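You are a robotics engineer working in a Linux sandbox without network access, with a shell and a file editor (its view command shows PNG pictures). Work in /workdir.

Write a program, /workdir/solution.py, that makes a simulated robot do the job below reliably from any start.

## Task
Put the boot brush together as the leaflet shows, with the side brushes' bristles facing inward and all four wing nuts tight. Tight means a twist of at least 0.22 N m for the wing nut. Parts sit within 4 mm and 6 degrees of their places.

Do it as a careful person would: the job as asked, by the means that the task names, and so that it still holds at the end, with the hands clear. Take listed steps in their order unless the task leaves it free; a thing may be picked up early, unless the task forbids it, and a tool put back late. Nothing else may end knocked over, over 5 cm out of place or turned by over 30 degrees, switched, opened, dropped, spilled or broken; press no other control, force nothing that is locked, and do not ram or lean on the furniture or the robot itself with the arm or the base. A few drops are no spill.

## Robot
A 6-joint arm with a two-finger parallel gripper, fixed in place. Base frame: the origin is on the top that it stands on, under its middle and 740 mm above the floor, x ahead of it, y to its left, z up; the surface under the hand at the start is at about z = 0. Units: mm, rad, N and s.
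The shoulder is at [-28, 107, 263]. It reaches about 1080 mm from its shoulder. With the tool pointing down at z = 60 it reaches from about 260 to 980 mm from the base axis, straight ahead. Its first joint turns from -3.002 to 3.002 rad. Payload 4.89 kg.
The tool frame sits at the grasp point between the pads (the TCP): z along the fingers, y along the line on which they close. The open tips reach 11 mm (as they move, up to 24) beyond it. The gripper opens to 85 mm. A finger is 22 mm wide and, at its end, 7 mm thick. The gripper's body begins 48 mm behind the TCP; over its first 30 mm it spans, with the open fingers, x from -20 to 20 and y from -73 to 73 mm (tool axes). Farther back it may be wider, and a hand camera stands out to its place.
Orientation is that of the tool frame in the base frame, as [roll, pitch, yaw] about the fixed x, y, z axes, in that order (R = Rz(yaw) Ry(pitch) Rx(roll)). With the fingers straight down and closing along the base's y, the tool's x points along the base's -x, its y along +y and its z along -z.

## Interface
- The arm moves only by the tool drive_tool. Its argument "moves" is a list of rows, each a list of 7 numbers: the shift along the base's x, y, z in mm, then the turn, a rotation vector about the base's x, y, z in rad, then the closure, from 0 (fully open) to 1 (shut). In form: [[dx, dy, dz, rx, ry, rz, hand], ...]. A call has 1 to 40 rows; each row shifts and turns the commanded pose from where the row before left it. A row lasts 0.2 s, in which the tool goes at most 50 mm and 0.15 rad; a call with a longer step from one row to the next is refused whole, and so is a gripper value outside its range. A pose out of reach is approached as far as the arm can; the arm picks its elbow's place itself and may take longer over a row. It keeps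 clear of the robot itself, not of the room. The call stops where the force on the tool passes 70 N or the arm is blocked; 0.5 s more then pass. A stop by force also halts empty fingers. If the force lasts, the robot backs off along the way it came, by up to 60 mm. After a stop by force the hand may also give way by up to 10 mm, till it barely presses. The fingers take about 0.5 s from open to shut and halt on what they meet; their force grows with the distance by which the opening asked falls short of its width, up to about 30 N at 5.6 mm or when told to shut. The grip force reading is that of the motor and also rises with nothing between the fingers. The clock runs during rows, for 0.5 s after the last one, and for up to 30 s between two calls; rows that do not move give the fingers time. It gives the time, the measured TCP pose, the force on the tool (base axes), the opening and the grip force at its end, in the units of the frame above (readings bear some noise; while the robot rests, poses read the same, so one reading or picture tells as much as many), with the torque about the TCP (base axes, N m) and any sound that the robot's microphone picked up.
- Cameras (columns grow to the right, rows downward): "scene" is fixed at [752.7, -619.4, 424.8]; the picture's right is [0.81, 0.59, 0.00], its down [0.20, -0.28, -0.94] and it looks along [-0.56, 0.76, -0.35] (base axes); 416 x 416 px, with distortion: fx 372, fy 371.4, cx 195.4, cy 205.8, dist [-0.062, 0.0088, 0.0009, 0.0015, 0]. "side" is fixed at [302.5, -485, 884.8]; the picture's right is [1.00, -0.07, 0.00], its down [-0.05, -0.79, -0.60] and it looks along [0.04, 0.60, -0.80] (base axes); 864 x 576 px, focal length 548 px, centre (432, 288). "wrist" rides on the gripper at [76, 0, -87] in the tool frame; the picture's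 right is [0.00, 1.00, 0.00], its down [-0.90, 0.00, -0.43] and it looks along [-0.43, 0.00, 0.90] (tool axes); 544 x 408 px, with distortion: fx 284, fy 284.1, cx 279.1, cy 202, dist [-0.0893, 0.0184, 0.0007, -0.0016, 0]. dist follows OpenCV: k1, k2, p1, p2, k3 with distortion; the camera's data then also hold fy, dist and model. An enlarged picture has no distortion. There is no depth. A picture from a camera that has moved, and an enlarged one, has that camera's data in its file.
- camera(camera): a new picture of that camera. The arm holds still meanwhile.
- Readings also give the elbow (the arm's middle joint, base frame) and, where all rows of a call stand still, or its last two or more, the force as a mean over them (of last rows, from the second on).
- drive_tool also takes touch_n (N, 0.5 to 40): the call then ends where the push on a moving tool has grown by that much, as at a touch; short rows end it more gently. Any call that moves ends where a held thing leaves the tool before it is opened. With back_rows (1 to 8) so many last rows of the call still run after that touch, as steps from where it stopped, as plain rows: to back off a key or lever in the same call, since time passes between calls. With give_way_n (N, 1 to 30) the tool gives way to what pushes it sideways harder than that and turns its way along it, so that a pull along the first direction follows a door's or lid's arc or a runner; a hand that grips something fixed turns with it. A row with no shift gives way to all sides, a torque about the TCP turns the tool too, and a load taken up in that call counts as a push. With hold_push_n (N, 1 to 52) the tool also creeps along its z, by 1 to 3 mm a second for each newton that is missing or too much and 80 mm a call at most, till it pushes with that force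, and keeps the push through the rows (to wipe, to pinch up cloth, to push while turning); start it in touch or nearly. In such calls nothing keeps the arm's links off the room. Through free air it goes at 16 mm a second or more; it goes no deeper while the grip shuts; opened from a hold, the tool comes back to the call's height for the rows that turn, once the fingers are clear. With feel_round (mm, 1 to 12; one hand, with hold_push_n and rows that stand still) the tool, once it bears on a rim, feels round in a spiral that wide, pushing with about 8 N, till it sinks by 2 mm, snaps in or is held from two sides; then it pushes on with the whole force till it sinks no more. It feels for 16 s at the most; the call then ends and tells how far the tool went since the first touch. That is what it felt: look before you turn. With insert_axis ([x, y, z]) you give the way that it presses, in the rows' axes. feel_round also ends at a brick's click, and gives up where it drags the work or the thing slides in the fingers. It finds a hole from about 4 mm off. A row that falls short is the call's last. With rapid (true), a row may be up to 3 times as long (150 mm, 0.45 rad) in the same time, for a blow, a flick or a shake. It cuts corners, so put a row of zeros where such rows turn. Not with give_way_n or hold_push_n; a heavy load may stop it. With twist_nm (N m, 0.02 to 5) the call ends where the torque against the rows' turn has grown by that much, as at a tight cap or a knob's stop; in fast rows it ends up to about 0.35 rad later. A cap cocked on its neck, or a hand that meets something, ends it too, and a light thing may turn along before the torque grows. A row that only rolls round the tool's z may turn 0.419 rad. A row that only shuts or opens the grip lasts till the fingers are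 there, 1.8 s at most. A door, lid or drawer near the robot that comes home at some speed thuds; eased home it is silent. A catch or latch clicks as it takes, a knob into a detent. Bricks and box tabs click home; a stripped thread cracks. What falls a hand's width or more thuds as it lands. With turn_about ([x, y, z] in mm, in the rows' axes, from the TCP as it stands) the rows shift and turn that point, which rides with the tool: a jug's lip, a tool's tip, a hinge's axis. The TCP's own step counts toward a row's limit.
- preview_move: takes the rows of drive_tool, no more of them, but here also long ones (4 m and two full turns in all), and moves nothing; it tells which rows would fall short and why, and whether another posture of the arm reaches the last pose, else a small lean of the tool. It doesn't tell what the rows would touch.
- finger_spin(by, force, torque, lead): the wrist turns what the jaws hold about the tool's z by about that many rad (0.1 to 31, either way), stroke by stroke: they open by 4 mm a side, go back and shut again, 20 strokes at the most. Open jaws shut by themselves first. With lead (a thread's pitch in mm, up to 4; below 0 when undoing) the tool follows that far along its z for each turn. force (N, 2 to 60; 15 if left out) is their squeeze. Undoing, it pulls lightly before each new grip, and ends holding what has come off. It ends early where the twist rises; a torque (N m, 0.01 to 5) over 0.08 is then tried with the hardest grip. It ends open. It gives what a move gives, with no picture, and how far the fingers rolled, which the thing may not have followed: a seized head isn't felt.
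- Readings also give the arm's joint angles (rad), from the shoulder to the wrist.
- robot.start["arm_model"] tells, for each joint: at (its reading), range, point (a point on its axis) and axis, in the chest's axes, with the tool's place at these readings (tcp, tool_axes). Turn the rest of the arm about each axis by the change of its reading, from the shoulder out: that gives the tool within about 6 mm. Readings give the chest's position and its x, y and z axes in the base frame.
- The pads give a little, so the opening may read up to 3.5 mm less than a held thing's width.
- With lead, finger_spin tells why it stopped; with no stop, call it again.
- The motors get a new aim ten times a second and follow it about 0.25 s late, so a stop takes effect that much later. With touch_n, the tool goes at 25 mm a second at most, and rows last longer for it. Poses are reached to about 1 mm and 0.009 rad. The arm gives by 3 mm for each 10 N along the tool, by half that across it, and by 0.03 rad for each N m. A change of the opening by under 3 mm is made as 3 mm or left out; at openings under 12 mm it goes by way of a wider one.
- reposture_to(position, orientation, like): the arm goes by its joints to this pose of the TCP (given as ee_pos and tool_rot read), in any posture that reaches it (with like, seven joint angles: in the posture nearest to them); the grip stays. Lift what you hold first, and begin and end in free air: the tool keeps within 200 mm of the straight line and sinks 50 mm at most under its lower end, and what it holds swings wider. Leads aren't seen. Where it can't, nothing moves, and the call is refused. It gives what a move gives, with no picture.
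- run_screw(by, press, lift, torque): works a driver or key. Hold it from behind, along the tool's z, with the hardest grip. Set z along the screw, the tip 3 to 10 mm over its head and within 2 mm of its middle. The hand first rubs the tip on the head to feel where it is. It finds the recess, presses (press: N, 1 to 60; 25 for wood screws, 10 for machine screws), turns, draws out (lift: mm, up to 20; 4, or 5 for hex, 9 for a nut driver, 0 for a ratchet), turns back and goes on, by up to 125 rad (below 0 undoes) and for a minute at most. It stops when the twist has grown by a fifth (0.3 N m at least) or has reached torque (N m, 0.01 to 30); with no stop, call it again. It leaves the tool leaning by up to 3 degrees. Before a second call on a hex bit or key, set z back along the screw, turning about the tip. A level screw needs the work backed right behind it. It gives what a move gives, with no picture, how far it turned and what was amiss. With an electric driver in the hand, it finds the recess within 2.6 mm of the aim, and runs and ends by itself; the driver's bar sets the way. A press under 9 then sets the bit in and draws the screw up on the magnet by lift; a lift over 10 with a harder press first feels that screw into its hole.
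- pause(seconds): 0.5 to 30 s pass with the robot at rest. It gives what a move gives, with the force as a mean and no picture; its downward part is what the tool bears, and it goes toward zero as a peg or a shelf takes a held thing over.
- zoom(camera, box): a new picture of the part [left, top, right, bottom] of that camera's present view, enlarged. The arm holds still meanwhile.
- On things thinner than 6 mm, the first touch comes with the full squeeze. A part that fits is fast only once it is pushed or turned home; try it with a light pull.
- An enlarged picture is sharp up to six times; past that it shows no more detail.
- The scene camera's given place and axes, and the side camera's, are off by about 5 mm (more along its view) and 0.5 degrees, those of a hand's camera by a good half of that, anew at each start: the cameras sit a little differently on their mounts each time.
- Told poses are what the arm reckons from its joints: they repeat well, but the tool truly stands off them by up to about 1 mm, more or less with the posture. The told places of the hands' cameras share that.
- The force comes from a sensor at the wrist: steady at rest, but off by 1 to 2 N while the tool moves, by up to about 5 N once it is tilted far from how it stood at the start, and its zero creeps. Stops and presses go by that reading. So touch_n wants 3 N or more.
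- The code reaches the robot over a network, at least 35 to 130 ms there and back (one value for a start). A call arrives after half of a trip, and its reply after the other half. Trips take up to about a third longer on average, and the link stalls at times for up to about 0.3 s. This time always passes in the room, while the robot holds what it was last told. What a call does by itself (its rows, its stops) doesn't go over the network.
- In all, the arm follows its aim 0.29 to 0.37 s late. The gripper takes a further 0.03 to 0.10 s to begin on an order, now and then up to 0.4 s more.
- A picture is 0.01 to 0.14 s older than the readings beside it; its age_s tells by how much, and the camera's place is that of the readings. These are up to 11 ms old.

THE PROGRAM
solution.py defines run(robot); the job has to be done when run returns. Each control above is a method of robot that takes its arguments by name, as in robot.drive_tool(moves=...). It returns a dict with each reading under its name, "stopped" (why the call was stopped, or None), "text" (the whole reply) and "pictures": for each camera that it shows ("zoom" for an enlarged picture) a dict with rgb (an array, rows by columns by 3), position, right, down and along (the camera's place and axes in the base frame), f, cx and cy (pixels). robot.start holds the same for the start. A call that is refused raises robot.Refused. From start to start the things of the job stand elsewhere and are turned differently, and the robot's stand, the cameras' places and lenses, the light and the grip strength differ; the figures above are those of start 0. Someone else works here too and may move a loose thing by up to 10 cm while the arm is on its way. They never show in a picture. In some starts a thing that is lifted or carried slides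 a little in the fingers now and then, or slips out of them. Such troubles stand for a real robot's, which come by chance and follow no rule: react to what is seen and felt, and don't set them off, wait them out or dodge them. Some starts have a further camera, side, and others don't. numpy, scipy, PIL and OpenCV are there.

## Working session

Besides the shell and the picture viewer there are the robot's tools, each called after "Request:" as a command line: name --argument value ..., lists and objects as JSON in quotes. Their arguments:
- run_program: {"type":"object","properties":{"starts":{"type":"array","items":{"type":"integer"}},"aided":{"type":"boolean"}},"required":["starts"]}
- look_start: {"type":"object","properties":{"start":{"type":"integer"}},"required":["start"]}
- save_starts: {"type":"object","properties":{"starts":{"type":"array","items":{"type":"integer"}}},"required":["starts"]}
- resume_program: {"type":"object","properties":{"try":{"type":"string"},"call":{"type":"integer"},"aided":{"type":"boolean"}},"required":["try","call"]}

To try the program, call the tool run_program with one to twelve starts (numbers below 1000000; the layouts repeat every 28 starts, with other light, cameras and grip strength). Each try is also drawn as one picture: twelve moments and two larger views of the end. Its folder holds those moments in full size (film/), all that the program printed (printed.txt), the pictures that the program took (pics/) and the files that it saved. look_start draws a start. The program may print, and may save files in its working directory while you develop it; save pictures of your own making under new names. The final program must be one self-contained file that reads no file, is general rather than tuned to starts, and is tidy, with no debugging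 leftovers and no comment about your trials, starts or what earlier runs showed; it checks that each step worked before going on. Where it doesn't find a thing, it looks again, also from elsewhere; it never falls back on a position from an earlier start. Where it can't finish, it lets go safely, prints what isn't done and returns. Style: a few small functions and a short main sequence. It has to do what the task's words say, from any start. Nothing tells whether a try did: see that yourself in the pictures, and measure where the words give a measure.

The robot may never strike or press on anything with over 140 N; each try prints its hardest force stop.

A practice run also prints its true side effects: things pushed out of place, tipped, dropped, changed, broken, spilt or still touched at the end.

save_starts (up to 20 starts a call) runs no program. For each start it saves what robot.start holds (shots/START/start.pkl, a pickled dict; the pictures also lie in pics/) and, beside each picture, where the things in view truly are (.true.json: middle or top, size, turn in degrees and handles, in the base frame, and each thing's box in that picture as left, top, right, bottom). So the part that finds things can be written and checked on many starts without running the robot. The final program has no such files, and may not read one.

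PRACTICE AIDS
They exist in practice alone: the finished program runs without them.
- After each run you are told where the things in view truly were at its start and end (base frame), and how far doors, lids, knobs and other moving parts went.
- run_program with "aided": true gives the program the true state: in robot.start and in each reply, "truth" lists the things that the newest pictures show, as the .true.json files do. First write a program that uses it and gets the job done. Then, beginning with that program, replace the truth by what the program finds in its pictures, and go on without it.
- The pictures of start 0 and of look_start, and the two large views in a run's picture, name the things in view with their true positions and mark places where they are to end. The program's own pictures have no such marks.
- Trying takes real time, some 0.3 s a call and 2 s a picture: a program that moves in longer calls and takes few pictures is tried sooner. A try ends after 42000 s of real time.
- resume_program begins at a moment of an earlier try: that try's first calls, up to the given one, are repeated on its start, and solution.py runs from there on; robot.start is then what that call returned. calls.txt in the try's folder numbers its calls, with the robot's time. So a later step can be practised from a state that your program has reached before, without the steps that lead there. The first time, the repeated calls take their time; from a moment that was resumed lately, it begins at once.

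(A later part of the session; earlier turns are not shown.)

Request:
run_program --starts '[155,152,159,161,166]'

```text
start 155: the program ran to its end; ended at 1434 s after 885 calls; force stops 0; side effects: none; picture: runs/028_start155/film.png
truly, at the start (base frame, mm): mud scraper bar middle [456.0, -25.0, 29.0], turned -45.0 degrees; sole brush middle [224.0, 125.0, 28.0], turned -45.0 degrees; sole brush middle [41.0, 288.0, 28.0], turned -45.0 degrees; sole brush middle [372.0, -133.0, 26.0], turned -179.0 degrees; spacer rail middle [216.0, 385.0, 24.0], turned -45.0 degrees; side brush middle [159.0, 442.0, 32.0], turned -45.0 degrees; top bar middle [143.0, 553.0, 15.0], turned 119.0 degrees; spacer rail middle [484.0, 117.0, 24.0], turned -45.0 degrees; side brush middle [607.0, 91.0, 32.0], turned 136.0 degrees; top bar middle [598.0, 3.0, 15.0], turned -45.0 degrees; wing nut middle [-5.0, 397.0, 18.0], turned 137.0 degrees; wing nut middle [53.0, 378.0, 19.0], turned 45.0 degrees; wing nut middle [92.0, 339.0, 19.0], turned 45.0 degrees; wing nut middle [129.0, 275.0, 18.0], turned -168.0 degrees; boot brush leaflet middle [491.0, 392.0, 133.0], turned -45.0 degrees; boot brush plate middle [329.0, 230.0, 67.0], turned -45.0 degrees
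truly, at the end (base frame, mm): mud scraper bar middle [277.0, 179.0, 37.0], turned -46.0 degrees; sole brush middle [339.0, 241.0, 36.0], turned 134.0 degrees; sole brush middle [372.0, 274.0, 36.0], turned -46.0 degrees; sole brush middle [305.0, 206.0, 36.0], turned 134.0 degrees; spacer rail middle [265.0, 315.0, 46.0], turned -46.0 degrees; side brush middle [275.0, 304.0, 83.0], turned -46.0 degrees; top bar middle [265.0, 315.0, 112.0], turned 134.0 degrees; spacer rail middle [413.0, 165.0, 46.0], turned -46.0 degrees; side brush middle [401.0, 176.0, 83.0], turned 135.0 degrees; top bar middle [412.0, 165.0, 112.0], turned -46.0 degrees; wing nut middle [446.0, 198.0, 128.0], turned 13.0 degrees; wing nut middle [300.0, 349.0, 128.0], turned -129.0 degrees; wing nut middle [231.0, 282.0, 128.0], turned -135.0 degrees; wing nut middle [378.0, 131.0, 128.0], turned -166.0 degrees; boot brush plate middle [328.0, 230.0, 67.0], turned -46.0 degrees; blue work board middle [301.0, 201.0, 5.0], turned -45.0 degrees
The boot brush is assembled.
real 3081 s, cpu 200 s, sim 1434 s, 95 pictures

start 152: the program ran to its end; ended at 2657 s after 1995 calls; force stops 0; side effects: none; picture: runs/028_start152/film.png
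truly, at the start (base frame, mm): mud scraper bar middle [456.0, -25.0, 29.0], turned -45.0 degrees; sole brush middle [224.0, 125.0, 28.0], turned -45.0 degrees; sole brush middle [41.0, 288.0, 28.0], turned -45.0 degrees; sole brush middle [337.0, -137.0, 25.0], turned -128.0 degrees; spacer rail middle [216.0, 385.0, 24.0], turned -45.0 degrees; side brush middle [159.0, 442.0, 32.0], turned -45.0 degrees; top bar middle [103.0, 498.0, 15.0], turned -45.0 degrees; spacer rail middle [484.0, 117.0, 24.0], turned -45.0 degrees; side brush middle [541.0, 60.0, 32.0], turned 135.0 degrees; top bar middle [598.0, 3.0, 15.0], turned -45.0 degrees; wing nut middle [-67.0, 323.0, 9.0], turned 24.0 degrees; wing nut middle [26.0, 387.0, 18.0], turned -113.0 degrees; wing nut middle [92.0, 339.0, 19.0], turned 45.0 degrees; wing nut middle [148.0, 288.0, 18.0], turned 17.0 degrees; boot brush leaflet middle [513.0, 379.0, 133.0], turned -46.0 degrees; boot brush plate middle [329.0, 230.0, 67.0], turned -45.0 degrees
truly, at the end (base frame, mm): mud scraper bar middle [276.0, 179.0, 37.0], turned 136.0 degrees; sole brush middle [303.0, 206.0, 36.0], turned -45.0 degrees; sole brush middle [337.0, 241.0, 36.0], turned 135.0 degrees; sole brush middle [371.0, 274.0, 36.0], turned 135.0 degrees; spacer rail middle [263.0, 313.0, 46.0], turned -45.0 degrees; side brush middle [273.0, 303.0, 83.0], turned -45.0 degrees; top bar middle [264.0, 315.0, 112.0], turned -45.0 degrees; spacer rail middle [412.0, 167.0, 46.0], turned -45.0 degrees; side brush middle [402.0, 178.0, 83.0], turned 135.0 degrees; top bar middle [412.0, 167.0, 112.0], turned -44.0 degrees; wing nut middle [446.0, 200.0, 128.0], turned 16.0 degrees; wing nut middle [378.0, 132.0, 128.0], turned 15.0 degrees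; wing nut middle [229.0, 281.0, 128.0], turned -133.0 degrees; wing nut middle [297.0, 349.0, 128.0], turned 55.0 degrees; boot brush plate middle [327.0, 230.0, 67.0], turned -45.0 degrees; blue work board middle [300.0, 201.0, 5.0], turned -45.0 degrees
Setback: a move ended early (stopped in row 2: the held thing left the tool; the commanded pose is now the measured one)
Setback: the wing nut has slid in the fingers
Setback: a move ended early (stopped in row 4: the held thing left the tool; the commanded pose is now the measured one)
Setback: a move ended early (stopped in row 10: the held thing left the tool; the commanded pose is now the measured one)
Setback: a move ended early (out of reach)
The boot brush is assembled.
real 5354 s, cpu 1063 s, sim 2657 s, 198 pictures

start 159: the program ran to its end; ended at 1595 s after 1141 calls; force stops 0; side effects: none; picture: runs/028_start159/film.png
truly, at the start (base frame, mm): mud scraper bar middle [293.0, -195.0, 20.0], turned -55.0 degrees; sole brush middle [224.0, 125.0, 28.0], turned -45.0 degrees; sole brush middle [41.0, 288.0, 28.0], turned -45.0 degrees; sole brush middle [426.0, -70.0, 28.0], turned 126.0 degrees; spacer rail middle [216.0, 385.0, 24.0], turned -45.0 degrees; side brush middle [159.0, 442.0, 32.0], turned -45.0 degrees; top bar middle [103.0, 498.0, 15.0], turned -45.0 degrees; spacer rail middle [484.0, 117.0, 24.0], turned -45.0 degrees; side brush middle [541.0, 60.0, 32.0], turned 135.0 degrees; top bar middle [640.0, 57.0, 15.0], turned 125.0 degrees; wing nut middle [14.0, 417.0, 19.0], turned 45.0 degrees; wing nut middle [53.0, 378.0, 19.0], turned 45.0 degrees; wing nut middle [92.0, 339.0, 19.0], turned 45.0 degrees; wing nut middle [131.0, 300.0, 19.0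], turned 45.0 degrees; boot brush plate middle [329.0, 230.0, 67.0], turned -45.0 degrees; blue work board middle [301.0, 201.0, 5.0], turned -45.0 degrees
truly, at the end (base frame, mm): mud scraper bar middle [277.0, 178.0, 37.0], turned -45.0 degrees; sole brush middle [338.0, 240.0, 36.0], turned 135.0 degrees; sole brush middle [373.0, 274.0, 36.0], turned 135.0 degrees; sole brush middle [305.0, 206.0, 36.0], turned -45.0 degrees; spacer rail middle [264.0, 315.0, 46.0], turned -45.0 degrees; side brush middle [275.0, 304.0, 83.0], turned -45.0 degrees; top bar middle [264.0, 315.0, 112.0], turned -45.0 degrees; spacer rail middle [414.0, 166.0, 46.0], turned -45.0 degrees; side brush middle [403.0, 177.0, 83.0], turned 135.0 degrees; top bar middle [414.0, 166.0, 112.0], turned 135.0 degrees; wing nut middle [447.0, 200.0, 128.0], turned -164.0 degrees; wing nut middle [379.0, 132.0, 128.0], turned -173.0 degrees; wing nut middle [298.0, 349.0, 128.0], turned -134.0 degrees; wing nut middle [230.0, 281.0, 128.0], turned 43.0 degrees; boot brush plate middle [328.0, 230.0, 67.0], turned -45.0 degrees; blue work board middle [300.0, 201.0, 5.0], turned -45.0 degrees
Setback: a move ended early (stopped in row 5: the held thing left the tool; the commanded pose is now the measured one)
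Setback: a move ended early (stopped in row 2: the held thing left the tool; the commanded pose is now the measured one)
The boot brush is assembled.
real 3398 s, cpu 381 s, sim 1596 s, 123 pictures

start 161: the program ran to its end; ended at 100 s after 49 calls; force stops 0; side effects: none; picture: runs/028_start161/film.png
truly, at the start (base frame, mm): mud scraper bar middle [456.0, -25.0, 29.0], turned -45.0 degrees; sole brush middle [224.0, 125.0, 28.0], turned -45.0 degrees; sole brush middle [41.0, 288.0, 28.0], turned -45.0 degrees; sole brush middle [375.0, -154.0, 25.0], turned 1.0 degrees; spacer rail middle [216.0, 385.0, 24.0], turned -45.0 degrees; side brush middle [159.0, 442.0, 32.0], turned -45.0 degrees; top bar middle [103.0, 498.0, 15.0], turned -45.0 degrees; spacer rail middle [484.0, 117.0, 24.0], turned -45.0 degrees; side brush middle [541.0, 60.0, 32.0], turned 135.0 degrees; top bar middle [590.0, -12.0, 15.0], turned -40.0 degrees; wing nut middle [14.0, 417.0, 19.0], turned 45.0 degrees; wing nut middle [53.0, 378.0, 19.0], turned 45.0 degrees; wing nut middle [92.0, 339.0, 19.0], turned 45.0 degrees; wing nut middle [117.0, 293.0, 18.0], turned 42.0 degrees; boot brush leaflet middle [503.0, 383.0, 133.0], turned -46.0 degrees
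truly, at the end (base frame, mm): mud scraper bar middle [456.0, -25.0, 29.0], turned -45.0 degrees; sole brush middle [224.0, 125.0, 28.0], turned -45.0 degrees; sole brush middle [41.0, 288.0, 28.0], turned -45.0 degrees; sole brush middle [375.0, -154.0, 25.0], turned 1.0 degrees; spacer rail middle [216.0, 385.0, 24.0], turned -45.0 degrees; side brush middle [159.0, 442.0, 32.0], turned -45.0 degrees; top bar middle [103.0, 498.0, 15.0], turned -45.0 degrees; spacer rail middle [484.0, 117.0, 24.0], turned -45.0 degrees; side brush middle [541.0, 60.0, 32.0], turned 135.0 degrees; top bar middle [590.0, -12.0, 15.0], turned -40.0 degrees; wing nut middle [14.0, 417.0, 19.0], turned 45.0 degrees; wing nut middle [53.0, 378.0, 19.0], turned 45.0 degrees; wing nut middle [92.0, 339.0, 19.0], turned 45.0 degrees; wing nut middle [117.0, 293.0, 18.0], turned 42.0 degrees; boot brush plate middle [329.0, 230.0, 67.0], turned -45.0 degrees; blue work board middle [301.0, 201.0, 5.0], turned -45.0 degrees
Setback: the plate does not match its pictures
Setback: the plate does not match its pictures
Setback: the plate does not match its pictures
Not done; still to be fitted: sole brush, sole brush, sole brush, spacer rail, spacer rail, side brush, side brush, top bar, top bar, wing nut, wing nut, wing nut, wing nut, mud scraper bar.
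real 147 s, cpu 25 s, sim 100 s, 16 pictures

start 166: the program ran to its end; ended at 1617 s after 1088 calls; force stops 0; side effects: none; picture: runs/028_start166/film.png
truly, at the start (base frame, mm): mud scraper bar middle [476.0, -37.0, 29.0], turned -64.0 degrees; sole brush middle [224.0, 125.0, 28.0], turned -45.0 degrees; sole brush middle [41.0, 288.0, 28.0], turned -45.0 degrees; sole brush middle [387.0, -58.0, 28.0], turned -45.0 degrees; spacer rail middle [216.0, 385.0, 24.0], turned -45.0 degrees; side brush middle [143.0, 433.0, 32.0], turned -45.0 degrees; top bar middle [103.0, 499.0, 15.0], turned -45.0 degrees; spacer rail middle [484.0, 117.0, 24.0], turned -45.0 degrees; side brush middle [541.0, 60.0, 32.0], turned 135.0 degrees; top bar middle [598.0, 4.0, 15.0], turned -45.0 degrees; wing nut middle [26.0, 381.0, 18.0], turned 110.0 degrees; wing nut middle [-52.0, 299.0, 8.0], turned -138.0 degrees; wing nut middle [92.0, 339.0, 19.0], turned 45.0 degrees; wing nut middle [131.0, 301.0, 19.0], turned 45.0 degrees
truly, at the end (base frame, mm): mud scraper bar middle [278.0, 179.0, 37.0], turned 135.0 degrees; sole brush middle [339.0, 241.0, 36.0], turned -45.0 degrees; sole brush middle [306.0, 208.0, 36.0], turned 135.0 degrees; sole brush middle [373.0, 275.0, 36.0], turned -45.0 degrees; spacer rail middle [265.0, 316.0, 46.0], turned -45.0 degrees; side brush middle [276.0, 306.0, 83.0], turned -45.0 degrees; top bar middle [265.0, 316.0, 112.0], turned -45.0 degrees; spacer rail middle [414.0, 167.0, 46.0], turned -45.0 degrees; side brush middle [404.0, 178.0, 83.0], turned 134.0 degrees; top bar middle [414.0, 167.0, 112.0], turned -45.0 degrees; wing nut middle [379.0, 133.0, 128.0], turned -167.0 degrees;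 wing nut middle [447.0, 201.0, 128.0], turned -170.0 degrees; wing nut middle [299.0, 350.0, 128.0], turned -138.0 degrees; wing nut middle [231.0, 282.0, 128.0], turned 39.0 degrees; boot brush plate middle [328.0, 231.0, 67.0], turned -45.0 degrees; blue work board middle [300.0, 202.0, 5.0], turned -45.0 degrees
Setback: a move ended early (stopped in row 7: the held thing left the tool; the commanded pose is now the measured one)
The boot brush is assembled.
real 3516 s, cpu 343 s, sim 1617 s, 114 pictures
```

```bash
cd /workdir; cat runs/028_start161/log.txt | cut -c1-250 | head -60; cat src/s5_bench.py
```

```text
  29.5 fit plate [1, 2, 3, 4, 5] q 0.44 d [-1.54  1.86  0.01  0.   -0.02 -0.26] ['calibrate', 'get_bearings']
  29.5 SETBACK the plate does not match its pictures calibrate/get_bearings/<lambda>/persist/_run_code/_run_modul
  61.9 fit plate [6, 7, 8, 9, 10] q 0.44 d [-1.65  2.79  0.03  0.01 -0.01 -0.58] ['calibrate', 'get_bearings']
  61.9 SETBACK the plate does not match its pictures calibrate/get_bearings/<lambda>/persist/_run_code/_run_modul
  96.8 fit plate [11, 12, 13, 14, 15] q 0.45 d [-1.76  2.12  0.01  0.01 -0.01 -0.46] ['calibrate', 'get_bearings']
  96.8 SETBACK the plate does not match its pictures calibrate/get_bearings/<lambda>/persist/_run_code/_run_modul
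  99.2 #48 drive_tool {'touch_n': 20} ->  [314.4, 237.7, 241.3] F [0.3, -0.9, -0.6] M [0.11, 0.04, -0.01] gap 85.1  free_hand/<lambda>/persist/_run_code/_run_module_as_main
 100.1 #49 drive_tool {'touch_n': 20} ->  [314.4, 237.7, 241.3] F [0.2, -0.6, -0.5] M [0.08, 0.04, -0.01] gap 85.1  free_hand/<lambda>/persist/_run_code/_run_module_as_main
from s4_arm import *
# ---------------------------------------------------------------- knowing the bench and moving over it

HAND_MARGINS = np.array([0, 0, 0, 0, 2, 2, 3, 3, 4, 4, 10, 10])


class Part:
    def __init__(self, shape, pose):
        self.shape, self.pose, self.places_tried = shape, pose, []

    @property
    def boxes(self):
        return self.pose @ self.shape.boxes

    @property
    def middle(self):
        return corners(self.boxes).mean(0)

    @property
    def bottom(self):
        return apply(self.pose, self.shape.hull)[:, 2].min()

    @property
    def rest(self):
        return max(self.shape.rests, key=lambda rest: rest.pose[2, :3] @ self.pose[2, :3])


class Bench:
    """Where everything is believed to be, and the looks and moves that keep clear of it."""

    def __init__(self, robot):
        self.arm, self.mount = Arm(robot), np.eye(4)
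        self.board = self.plate = self.leaflet = self.held = None
        self.loose, self.fitted, self.doubtful, self.failed_picks = [], [], [], []
        self.lens = self.look()

    def things(self, without=None):
        return [part for part in (self.plate, self.leaflet, *self.fitted, *self.loose) if part not in (None, without)]

    def obstacles(self, without=None):
        floor = [raised(TABLE, -1.5)]
        if self.plate:
            floor.append(raised(self.board @ BOARD, -1.5))
        if not self.leaflet:
            floor.append(box((-900, 1200), (-1200, 1200), (0, 150)))
        return np.concatenate([floor, *(part.boxes for part in self.things(without))])

    def room(self, tool, gap, posture, obstacles):
        """How far hand and wrist stay from the obstacles and the robot's body, beyond their own margins."""
        boxes = np.concatenate([tool @ hand_boxes(gap), wrist_boxes(tool, posture)])
        return min((clearance(boxes, obstacles) - HAND_MARGINS).min(), clearance(boxes, ROBOT_BODY).min() - 8)

    def is_open_air(self, tool, posture, obstacles):
        if self.room(tool, self.arm.opening, posture, obstacles) < 10:
            return False
        held = self.held
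        return not held or clearance(tool @ inv(held.grasp) @ held.shape.boxes, np.r_[obstacles, ROBOT_BODY]).min() > 12

    def route(self, goal):
        """Up, across and down to the goal, as low as is clear; None if there is no such way."""
        arm, obstacles = self.arm, self.obstacles(self.held)
        radial = unit((arm.aim[:3, 3] - SHOULDER)[:2])
        for outward, inward, height in product((0, 80, -60), (0, 60, 130, -80), (110, 150, 180, 210, 250, 300, 380)):
            up, over = (raised(pose, max(0, height - pose[2, 3])) for pose in (frame(*outward * radial) @ arm.aim, goal))
            rise, across = straight(arm.aim, up), arc(up, over, arm.posture, inward)
            exposed = rise[0 if outward else -1:] + across
            if (all(in_reach(pose, arm.posture) for pose in across[::-1])
                    and all(self.is_open_air(pose, arm.posture, obstacles) for pose in exposed[::-1])
                    and arm.can_follow(path := rise + across + straight(over, goal))):
                return path
        return None

    def go(self, goal):
        """Travels to the goal; tells whether there was a way."""
        if path := self.route(goal):
            self.arm.run(path)
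        return bool(path)

    def adopt(self, posture):
        """Changes the wrist's posture, in free air well away from the leaflet; tells whether that worked."""
        x, y = (self.plate.pose[:3, 3] - SHOULDER)[:2]
        beside = frame(*SHOULDER[:2], yaw=max(np.arctan2(y, x) - 0.8, -0.8))
        if posture != self.arm.posture and any(self.go(beside @ frame(340, 0, 250, yaw) @ DOWN) for yaw in (pi / 2, -pi / 2)):
            self.arm.flip()
        return posture == self.arm.posture

    def move_plate(self, pose):
        pose = frame(*pose[:2, 3], BOARD_TOP, heading_of(pose))
        for part in self.fitted:
            part.pose = pose @ inv(self.plate.pose) @ part.pose
        self.plate.pose = pose

    def look(self, at=None, zoom=1):
        """A picture of the hand camera, if need be enlarged around a point."""
        arm = self.arm
        if zoom == 1:
            return View(arm.robot.camera(camera="wrist")["pictures"]["wrist"], arm.pose, arm.gap, self.mount)
        size = np.array(self.lens.image.shape[1::-1])
        middle = self.lens.project(apply(self.lens.tool @ inv(arm.pose), at))
        corner = np.clip(middle - size / zoom / 2, 0, size - size / zoom)
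        reply = arm.robot.zoom(camera="wrist", box=np.r_[corner, corner + size / zoom].astype(int).tolist())
        return View(reply["pictures"]["zoom"], arm.pose, arm.gap, self.mount)

    def view_from_above(self, point, away, heading, period=pi):
        """Brings the camera over a point, as near to the heading and as straight above as the arm allows."""
        choices = sorted(product(np.arange(-4, 4) * pi / 4, (0.18, 0, 0.35, -0.2, 0.55, -0.4)),
                         key=lambda c: abs(np.sin(c[0] * pi / period)) + 2.5 * abs(c[1] - 0.18))
        goals = [frame(*point, heading + turn, lean) @ frame(x=60 - 0.18 * away, z=away) @ DOWN for turn, lean in choices]
        for posture in (self.arm.posture, -self.arm.posture):
            obstacles = self.obstacles()
            usable = (goal for goal in goals if in_reach(goal, posture) and self.is_open_air(goal, posture, obstacles))
            if any(self.adopt(posture) and self.go(goal) for goal in islice(usable, 6)):
                return


def find_plate(bench):
    """Finds the plate from high up, then fits it and the hand camera's mount to views from all sides."""
    arm = bench.arm
    arm.move(raised(arm.aim, max(0, 380 - arm.aim[2, 3])))
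    for turn in (0.2, -0.4, 0.8, -1.0, 1.4):
        arm.run(arc(arm.aim, frame(yaw=turn) @ frame(410, 0, 460, 0, 0.3) @ DOWN, arm.posture, 0))
        views = [bench.look()]
        found = EdgeMap(views, frame(yaw=turn) @ frame(400, 0, BOARD_TOP + 3), (560, 900)).candidates(PLATE, np.eye(4))
        fits = [fit(views, PLATE, pose @ frame(z=-3, yaw=yaw), (10, 10, 3, 0.01, 0.01, 0.1), 8)
                for pose in found[:3] for yaw in (0, pi)]
        if fits and (best := max(fits, key=lambda f: f.quality)).quality > 0.55:
            break
    else:
        raise Setback("the plate is not to be seen")
    bench.board = frame(*best.pose[:2, 3], BOARD_TOP, heading_of(best.pose))
    bench.plate = Part(PLATE, bench.board)
    return views


def heading_of(pose):
    return np.arctan2(pose[1, 0], pose[0, 0])


def find_leaflet(bench, views):
    guesses = [bench.plate.pose @ frame(x, y, -BOARD_TOP) for x in range(-140, 200, 20) for y in (226, 242)]
    best = max((fit(views, LEAFLET, guess, (20, 15, 1, 0.001, 0.001, 0.06), 12) for guess in guesses), key=lambda f: f.quality)
    if best.quality < 0.5:
        best.pose = bench.plate.pose @ frame(0, 225, -BOARD_TOP) @ np.diag([2.0, 1, 1, 1])
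    bench.leaflet = Part(LEAFLET, best.pose)


def calibrate(bench, views):
    plate = bench.plate
    for turn, x in ((pi / 2, 0), (0, -40), (-pi / 2, 0), (pi, 40)):
        bench.view_from_above(apply(plate.pose, [x, 0, 0]), 240, heading_of(plate.pose) + turn, 2 * pi)
        views = [*views, bench.look()]
    result = fit(views, PLATE, plate.pose, (8, 8, 0.3, 0.001, 0.001, 0.02), 9, mount=bench.mount)
    if result.quality < 0.55:
        raise Setback("the plate does not match its pictures")
    bench.move_plate(result.pose)
    bench.board, bench.mount, bench.lens = plate.pose, result.mount, views[-1]


def with_bristles_seen(views, shape, pose, others):
    """Of a pose and its twin, the one that could rest so and has the bristles in free space where the pictures are black."""
    def credit(part):
        points = apply(part.boxes[-1], list(product(np.linspace(-0.8, 0.8, 7), repeat=3)))
        body, votes = [faces(part.boxes[0])], [[0.3]]
        for view in views:
            black = view.sample(view.project(points)[None])[0].mean(1) < 0.5 * np.median(view.image[::8, ::8])
            votes.append(np.where(hidden(points, view.eye, body), 0.3, black)[view.shows(points)])
        buried = clearance(part.boxes[-1:], np.concatenate([[TABLE], *(other.boxes for other in others)])).min() < -7
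        return np.concatenate(votes).mean() - buried - 1.5 * tilt(part.pose @ inv(part.rest.pose))

    pose = pose @ frame(yaw=pi * (pose[2, 1] < -0.5))
    return max(Part(shape, pose), Part(shape, pose @ shape.twin), key=credit)


def fit_loose(views, shape, guess, others=(), reach=7.0):
    """Fits a part with the slope that was guessed, unless the pictures clearly show another."""
    pivot = frame(*Part(shape, guess).middle)
    level = fit(views, shape, guess, (10, 10, 6, 0.002, 0.002, 0.2), reach, others, pivot)
    tilted = fit(views, shape, level.pose, (10, 10, 6, 0.15, 0.15, 0.2), reach, others, pivot)
    best = tilted if tilted.quality > level.quality + 0.06 else level
    return best.quality * min(1, best.sightings / 1.2), with_bristles_seen(views, shape, best.pose, others)


def could_lie_so(bench, part, others):
    """Whether the part touches the table, the board, the plate or a bar, without lying deep in anything."""
    others = [other for other in others if other not in (part, bench.plate, bench.leaflet)]
    ground = [TABLE, bench.board @ BOARD, bench.plate.boxes[0]]
    gaps = clearance(np.concatenate([ground, *(other.boxes for other in others if other.shape is not NUT)]), part.boxes)
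    return (-7 < gaps.min() < 7 and clearance(ROBOT_BODY, frame(*part.middle)[None]).min() > 8
            and all(clearance(part.boxes, other.boxes).min() > -3 for other in others if other.shape is NUT))


def list_loose(bench, found):
    """Keeps the best fits, as many of each kind as there are, that leave room for one another; weak ones count as doubtful."""
    bench.loose, bench.doubtful, board = [], [], (bench.board @ BOARD)[None]
    for quality, part in sorted(found, key=lambda item: max(0, clearance(board, item[1].boxes)[0]) / 600 - item[0]):
        known = [other for other in bench.things() if other.shape is part.shape]
        if len(known) < part.shape.count and could_lie_so(bench, part, bench.things()):
            if quality > (0.4 if part.shape is NUT else 0.55):
                bench.loose.append(part)
            elif all(distance(part.pose, other.pose) > 35 for other in known + bench.doubtful if other.shape is part.shape):
                bench.doubtful.append(part)


def measure_plate(bench, views, elsewhere=()):
    """Follows the plate, which may have been shifted a little, or moved to one of the poses given."""
    plate, others = bench.plate.pose, [part for part in (bench.held, *bench.fitted) if part]
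    guesses = [(plate, shift) for shift in (1.5, 4, 8)]
    guesses += [(pose @ frame(yaw=pi * (pose[:, 0] @ plate[:, 0] < 0)), 4) for pose in elsewhere]
    result = max((fit(views, PLATE, guess, (shift, shift, 0.2, 0.0005, 0.0005, shift / 300), 1.7 * shift, others)
                  for guess, shift in guesses), key=lambda f: f.quality)
    if result.quality < 0.4:
        raise Setback("the plate has moved")
    bench.move_plate(result.pose)


def look_over(bench, area, spots, period):
    """Views of spots in the area's frame, each given with a distance and a heading."""
    views = []
    for *spot, away, heading in spots:
        bench.view_from_above(apply(area, spot), away, heading_of(area) + heading, period)
        views.append(bench.look())
    return views


def survey(bench, lost=None, seats=()):
    """Looks over the whole table and lists the loose parts; one of the lost kind may lie anyhow, or be on a seat."""
    spots = ((-290, 90), (-290, -70), (-290, -230), (0, -150), (0, 30), (290, 90), (290, -70), (290, -230), (270, -360))
    views, found = look_over(bench, bench.board, [(x, y, 20, 290, pi / 2) for x, y in spots], pi), []
    measure_plate(bench, views, EdgeMap(views, bench.plate.pose, (480, 400)).candidates(PLATE, np.eye(4))[:2])
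    if lost:
        views += look_over(bench, bench.plate.pose, [(x, 1.5 * y - 8, 90, 160, np.sign(-y) * pi / 2) for x, y in STUDS], 2 * pi)
    edge_map = EdgeMap(views, bench.board @ frame(0, -100), (960, 720))
    for shape in KINDS:
        if shape.count > sum(part.shape is shape for part in bench.fitted):
            for rest in shape.rests if shape is NUT else shape.rests[:1]:
                found += [fit_loose(views, shape, guess, bench.fitted)
                          for guess in edge_map.candidates(shape, rest.pose)[:shape.count + 10]]
    list_loose(bench, found)
    if lost:
        known = np.concatenate([part.boxes for part in bench.things() if part.shape is not lost or part in bench.fitted])
        volume = EdgeVolume(EdgeMap(views, bench.board @ frame(0, -100, -BOARD_TOP), (960, 720), 2.5), known)
        guesses = [raised(bench.plate.pose @ seat, rise) for seat in seats for rise in (0, 6)]
        guesses += [guess for rest in lost.rests for guess in volume.candidates(lost, rest.pose)[:15]]
        list_loose(bench, found + [fit_loose(views, lost, guess, bench.fitted, 4) for guess in guesses])
    return views
```

```bash
cd /workdir; cat src/s8_main.py; cat dev/sv2.py; cat dev/hook.py; cat dev/build.py; ls runs/028_start161 dev
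```

```text
from s7_fitting import *
# ---------------------------------------------------------------- the job

def seats_at(x, y, z, yaw=0.0, ways=2):
    return [frame(x, y, z, yaw + 2 * pi * k / ways) for k in range(ways)]


STEPS = [*((fit_bar, SOLE, seats_at(0, y, PLATE_TOP)) for y in (15, 63, -33)),
         *((fit_bar, RAIL, seats_at(x, 15, 22, pi / 2)) for x in (-105, 105)),
         *((fit_bar, SIDE, seats_at(x, 15, 52, np.sign(x) * pi / 2, 1)) for x in (-105, 105)),
         *((fit_bar, TOP, seats_at(x, 15, 97, pi / 2)) for x in (-105, 105)),
         *((fit_nut, NUT, seats_at(x, y, NUT_SEAT, ways=12)) for x, y in STUDS),
         (fit_bar, SCRAPER, seats_at(0, -72.5, PLATE_TOP))]


def put_back(bench):
    """Sets the held part down on a free place, or else on whatever lies below it."""
    arm, part = bench.arm, bench.held
    arm.feel(raised(arm.aim, max(0, 185 - arm.aim[2, 3])), 25)
    obstacles = bench.obstacles(part)
    for target in free_places(bench, part, part.rest.pose):
        tool = target @ part.grasp
        if (in_reach(tool, arm.posture) and bench.room(tool, part.width + 5, arm.posture, obstacles) > 0
                and bench.route(raised(tool, 45))):
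            return set_down(bench, target)
    arm.feel(raised(arm.aim, -arm.aim[2, 3]), 4)
    let_go(bench)


def free_hand(bench):
    """Puts back what the hand still holds and takes it up out of the way."""
    arm = bench.arm
    if bench.held and arm.grip(0) > 2.5:
        put_back(bench)
    if bench.held:
        bench.loose.remove(bench.held)
    bench.held = None
    arm.grip(np.clip(arm.gap + 5, 20, 85))
    arm.feel(way_in(arm.aim, np.clip(190 - arm.aim[2, 3], 0, 50)), 20)
    arm.feel(raised(arm.aim, max(0, 190 - arm.aim[2, 3])), 20)


def persist(bench, attempts, action):
    """Calls the action with the number of setbacks so far until it has none; tells whether it came to that."""
    for setbacks in range(attempts):
        try:
            action(setbacks)
            return True
        except (Setback, bench.arm.robot.Refused) as trouble:
            print(f"Setback: {trouble}")
    return False


def get_bearings(bench):
    views = find_plate(bench)
    calibrate(bench, views)
    find_leaflet(bench, views + survey(bench))


def do_step(bench, setbacks):
    step, shape, seats = STEPS[len(bench.fitted)]
    if setbacks:
        free_hand(bench)
        survey(bench, shape, seats)
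    step(bench, shape, seats)


def assemble(bench):
    while len(bench.fitted) < len(STEPS) and persist(bench, 7, lambda setbacks: do_step(bench, setbacks)):
        pass


def run(robot):
    bench = Bench(robot)
    if persist(bench, 3, lambda setbacks: get_bearings(bench)):
        assemble(bench)
    persist(bench, 3, lambda setbacks: free_hand(bench))
    missing = [shape.name for _, shape, _ in STEPS[len(bench.fitted):]]
    print(f"Not done; still to be fitted: {', '.join(missing)}." if missing else "The boot brush is assembled.")
from sv import *
ims=[];labs=[]
for a in sys.argv[1:]:
    run,ids=a.split(':'); S=shots(run)
    for i in map(int,ids.split(',')):
        ims.append(draw(view(S[i]),[(K[n],p) for n,p,g in S[i]['fits']])); labs.append('%s %d %s'%(run[4:],i,S[i]['tag'][:18]))
mont(ims,'/workdir/dev/m.png',3 if len(ims)<10 else 4,w=544 if len(ims)<10 else 410,labels=labs)
import pickle, time as _time, traceback as _tb, sys as _sys
LOG=open('log.txt','w'); SHOTS=[]; TRUTH={}; STATE={}
np.set_printoptions(suppress=True,precision=2,linewidth=200)
def log(*a): print('%6.1f'%STATE.get('clock',0),*a,file=LOG,flush=True)
def caller(n=3):
    return '/'.join(f.name for f in _tb.extract_stack()[::-1] if f.name not in('caller','call','_fit','follow','run','_run','<module>','move','<listcomp>','<genexpr>','_init','_si','feel'))[:60].split('/main')[0]
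class Spy:
    def __init__(s,r): s.r=r; s.start=r.start; s.Refused=r.Refused; s.n=0
    def __getattr__(s,name):
        def call(**kw):
            s.n+=1; out=getattr(s.r,name)(**kw); STATE['clock']=out.get('clock',STATE.get('clock',0)); STATE['last']=out
            for t in out.get('truth') or []: TRUTH[(t['name'],tuple(np.round(np.array(t['centre'])/8)))]=t
            if name=='preview_move':
                if 'every row' not in out['text'] and STATE.get('clock')!=STATE.get('pv'): STATE['pv']=STATE.get('clock'); log('#%d preview'%s.n,out['text'][:150].replace('\n',' '))
            elif name not in('camera','zoom'):
                STATE['q']=out['joint angles']
                if STATE.get('quiet'): pass
                elif len(kw)>1 and name!='reposture_to' and 'run_down' not in caller() or 'tighten' in caller()[:12] and len(kw['moves'])==2 and out['wrist_torque'][2]>.4 or out['stopped'] or 'out of reach' in out['text'] or STATE.get('verbose'):
                    log('#%d'%s.n,name,{k:v for k,v in kw.items() if k not in('moves','like','position','orientation')},'->',(out['stopped'] or '')[:48],out['ee_pos'],'F',out['wrist_force'],'M',out['wrist_torque'],'gap',out['finger_gap'],out.get('sound') or '',caller())
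            return out
        return call
_vinit=View.__init__
def _init(self,picture,tool,gap,mount):
    _vinit(self,picture,tool,gap,mount); self.id=len(SHOTS)
    p=dict(picture); p['rgb']=cv2.imencode('.jpg',p['rgb'][...,::-1],[1,96])[1]
    SHOTS.append(dict(tag=caller(),pic=p,pose=tool,gap=gap,mount=mount,clock=STATE.get('clock'),truth=STATE['last'].get('truth'),fits=[]))
View.__init__=_init
_fit0=fit
def _fit(views,shape,guess,*a,**k):
    r=_fit0(views,shape,guess,*a,**k); c=caller()
    if c.split('/')[0] not in('survey','find_plate','find_leaflet','detect','fit_loose'):
        log('fit',shape.name,[v.id for v in views],'q %.2f'%r.quality,'d',step_between(np.eye(4),inv(guess)@r.pose)*[1,1,1,57.3,57.3,57.3],c.split('/')[:2])
        for v in views: SHOTS[v.id]['fits'].append((shape.name,r.pose,guess))
    return r
fit=_fit
_sinit=Setback.__init__
def _si(self,*a): log('SETBACK',*a,caller()); _sinit(self,*a)
Setback.__init__=_si
_survey=survey
def survey(b,*a):
    n=len(SHOTS); t=_time.process_time(); TRUTH.clear(); r=_survey(b,*a); P=b.plate.pose
    log('SURVEY shots %d cpu %.0f'%(n,_time.process_time()-t),' '.join(pstr(b,p) for p in b.loose if not a or p.shape is a[0]))
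    if a and TRUTH: log('  TRUTH',' '.join('(%d,%d,%.1f|%d|%d)'%(*apply(inv(P),t['centre'])[:2].round(),t['foot_top_z'][0]-9,t['yaw']-np.degrees(heading_of(P)),t['tilt']) for t in TRUTH.values() if t['name']==a[0].name))
    for x in SHOTS[n:]: x['fits']+=[(p.shape.name,p.pose,p.pose) for p in b.loose]
    dump(b,'survey%d.pkl'%n)
    return r
def pstr(b,p):
    P=inv(b.plate.pose); return '%s(%d,%d,%.1f|%d|%d)'%(p.shape.name[:4],*apply(P,p.middle)[:2].round(),p.bottom-9,np.degrees(heading_of(P@p.pose)),np.degrees(tilt(p.pose)))
_inspect=inspect
def inspect(b,part):
    n=len(SHOTS); r=_inspect(b,part); log('INSPECT' if r else 'INSPECT-FAILED',pstr(b,part),'shots',n)
    for x in SHOTS[n:]: x['fits'].append((part.shape.name,part.pose,part.pose))
    return r
_confirm=count_fitted
def count_fitted(b,part,*a):
    r=_confirm(b,part,*a); log('FITTED',part.shape.name,'call',b.arm.robot.n,'real %.0f'%(_time.time()-STATE['t0']))
    dump(b,'state%d.pkl'%len(b.fitted))
    return r
def dump(b,name):
    pickle.dump(dict(call=b.arm.robot.n,plate=b.plate.pose,mount=b.mount,leaflet=b.leaflet and b.leaflet.pose,loose=[(p.shape.name,p.pose) for p in b.loose],fitted=[(p.shape.name,p.pose) for p in b.fitted]),open(name,'wb'))
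_rearrange=rearrange
def rearrange(b,part):
    was=pstr(b,part); r=_rearrange(b,part); log('REARRANGE',was,r,'gap',part.__dict__.get('width'),'->',pstr(b,part)); return r
_run=globals().get('run')
def run(robot):
    t0=STATE['t0']=_time.time()
    try: (globals().get('experiment') or _run)(Spy(robot))
    except Exception as e: log(_tb.format_exc()); print('CRASH',repr(e)[:100])
    finally:
        pickle.dump(SHOTS,open('shots.pkl','wb')); print('real %.0f s, cpu %.0f s, sim %.0f s, %d pictures'%(_time.time()-t0,_time.process_time(),STATE.get('clock',0),len(SHOTS)))
_push=push_clear
def push_clear(b,part):
    r=_push(b,part); log('PUSH',pstr(b,part),r); return r
import sys,glob,re
parts=[re.sub(r'^from s\d_\w+ import \*\n','',open(f).read()) for f in sorted(glob.glob('/workdir/src/s?_*.py'))]
src='\n\n'.join(parts)
for extra in sys.argv[1:]: src+='\n\n'+open('/workdir/dev/'+extra+'.py').read()
open('/workdir/solution.py','w').write(src)
print(len(src.splitlines()),'lines')
dev:
bound.pkl
build.py
cal.py
cl.sh
d1.py
d10.py
d11.py
d12.py
d13.py
d14.py
d15.py
d16.py
d17.py
d18.py
d19.py
d2.py
d3.py
d5.py
d6.py
d7.py
d8.py
d9.py
dims.py
dims2.py
dims3.py
dv.py
e1.py
e10.py
e11.py
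e12.py
e13.py
e14.py
e15.py
e2.py
e3.py
e4.py
e5.py
e6.py
e7.py
e8.py
e9.py
ed.py
final_a.py
final_b.py
fuzz.py
hook.py
lay.py
lg.sh
lib0.py
lib1.py
lp.py
m.png
m1.png
m2.png
mkstate.py
mont.py
mounts.pkl
o1.txt
o2.txt
off.py
p1.py
reach.py
rect.py
shots.py
src_v1
src_v2
src_v3
src_v4
src_v5
st.py
state.py
sv.py
sv2.py
t1.py
t2.py
t3.py
t4.py
tru.py
vis.py

runs/028_start161:
calls.txt
film
film.png
log.txt
pics
printed.txt
shots.pkl
solution.py
```

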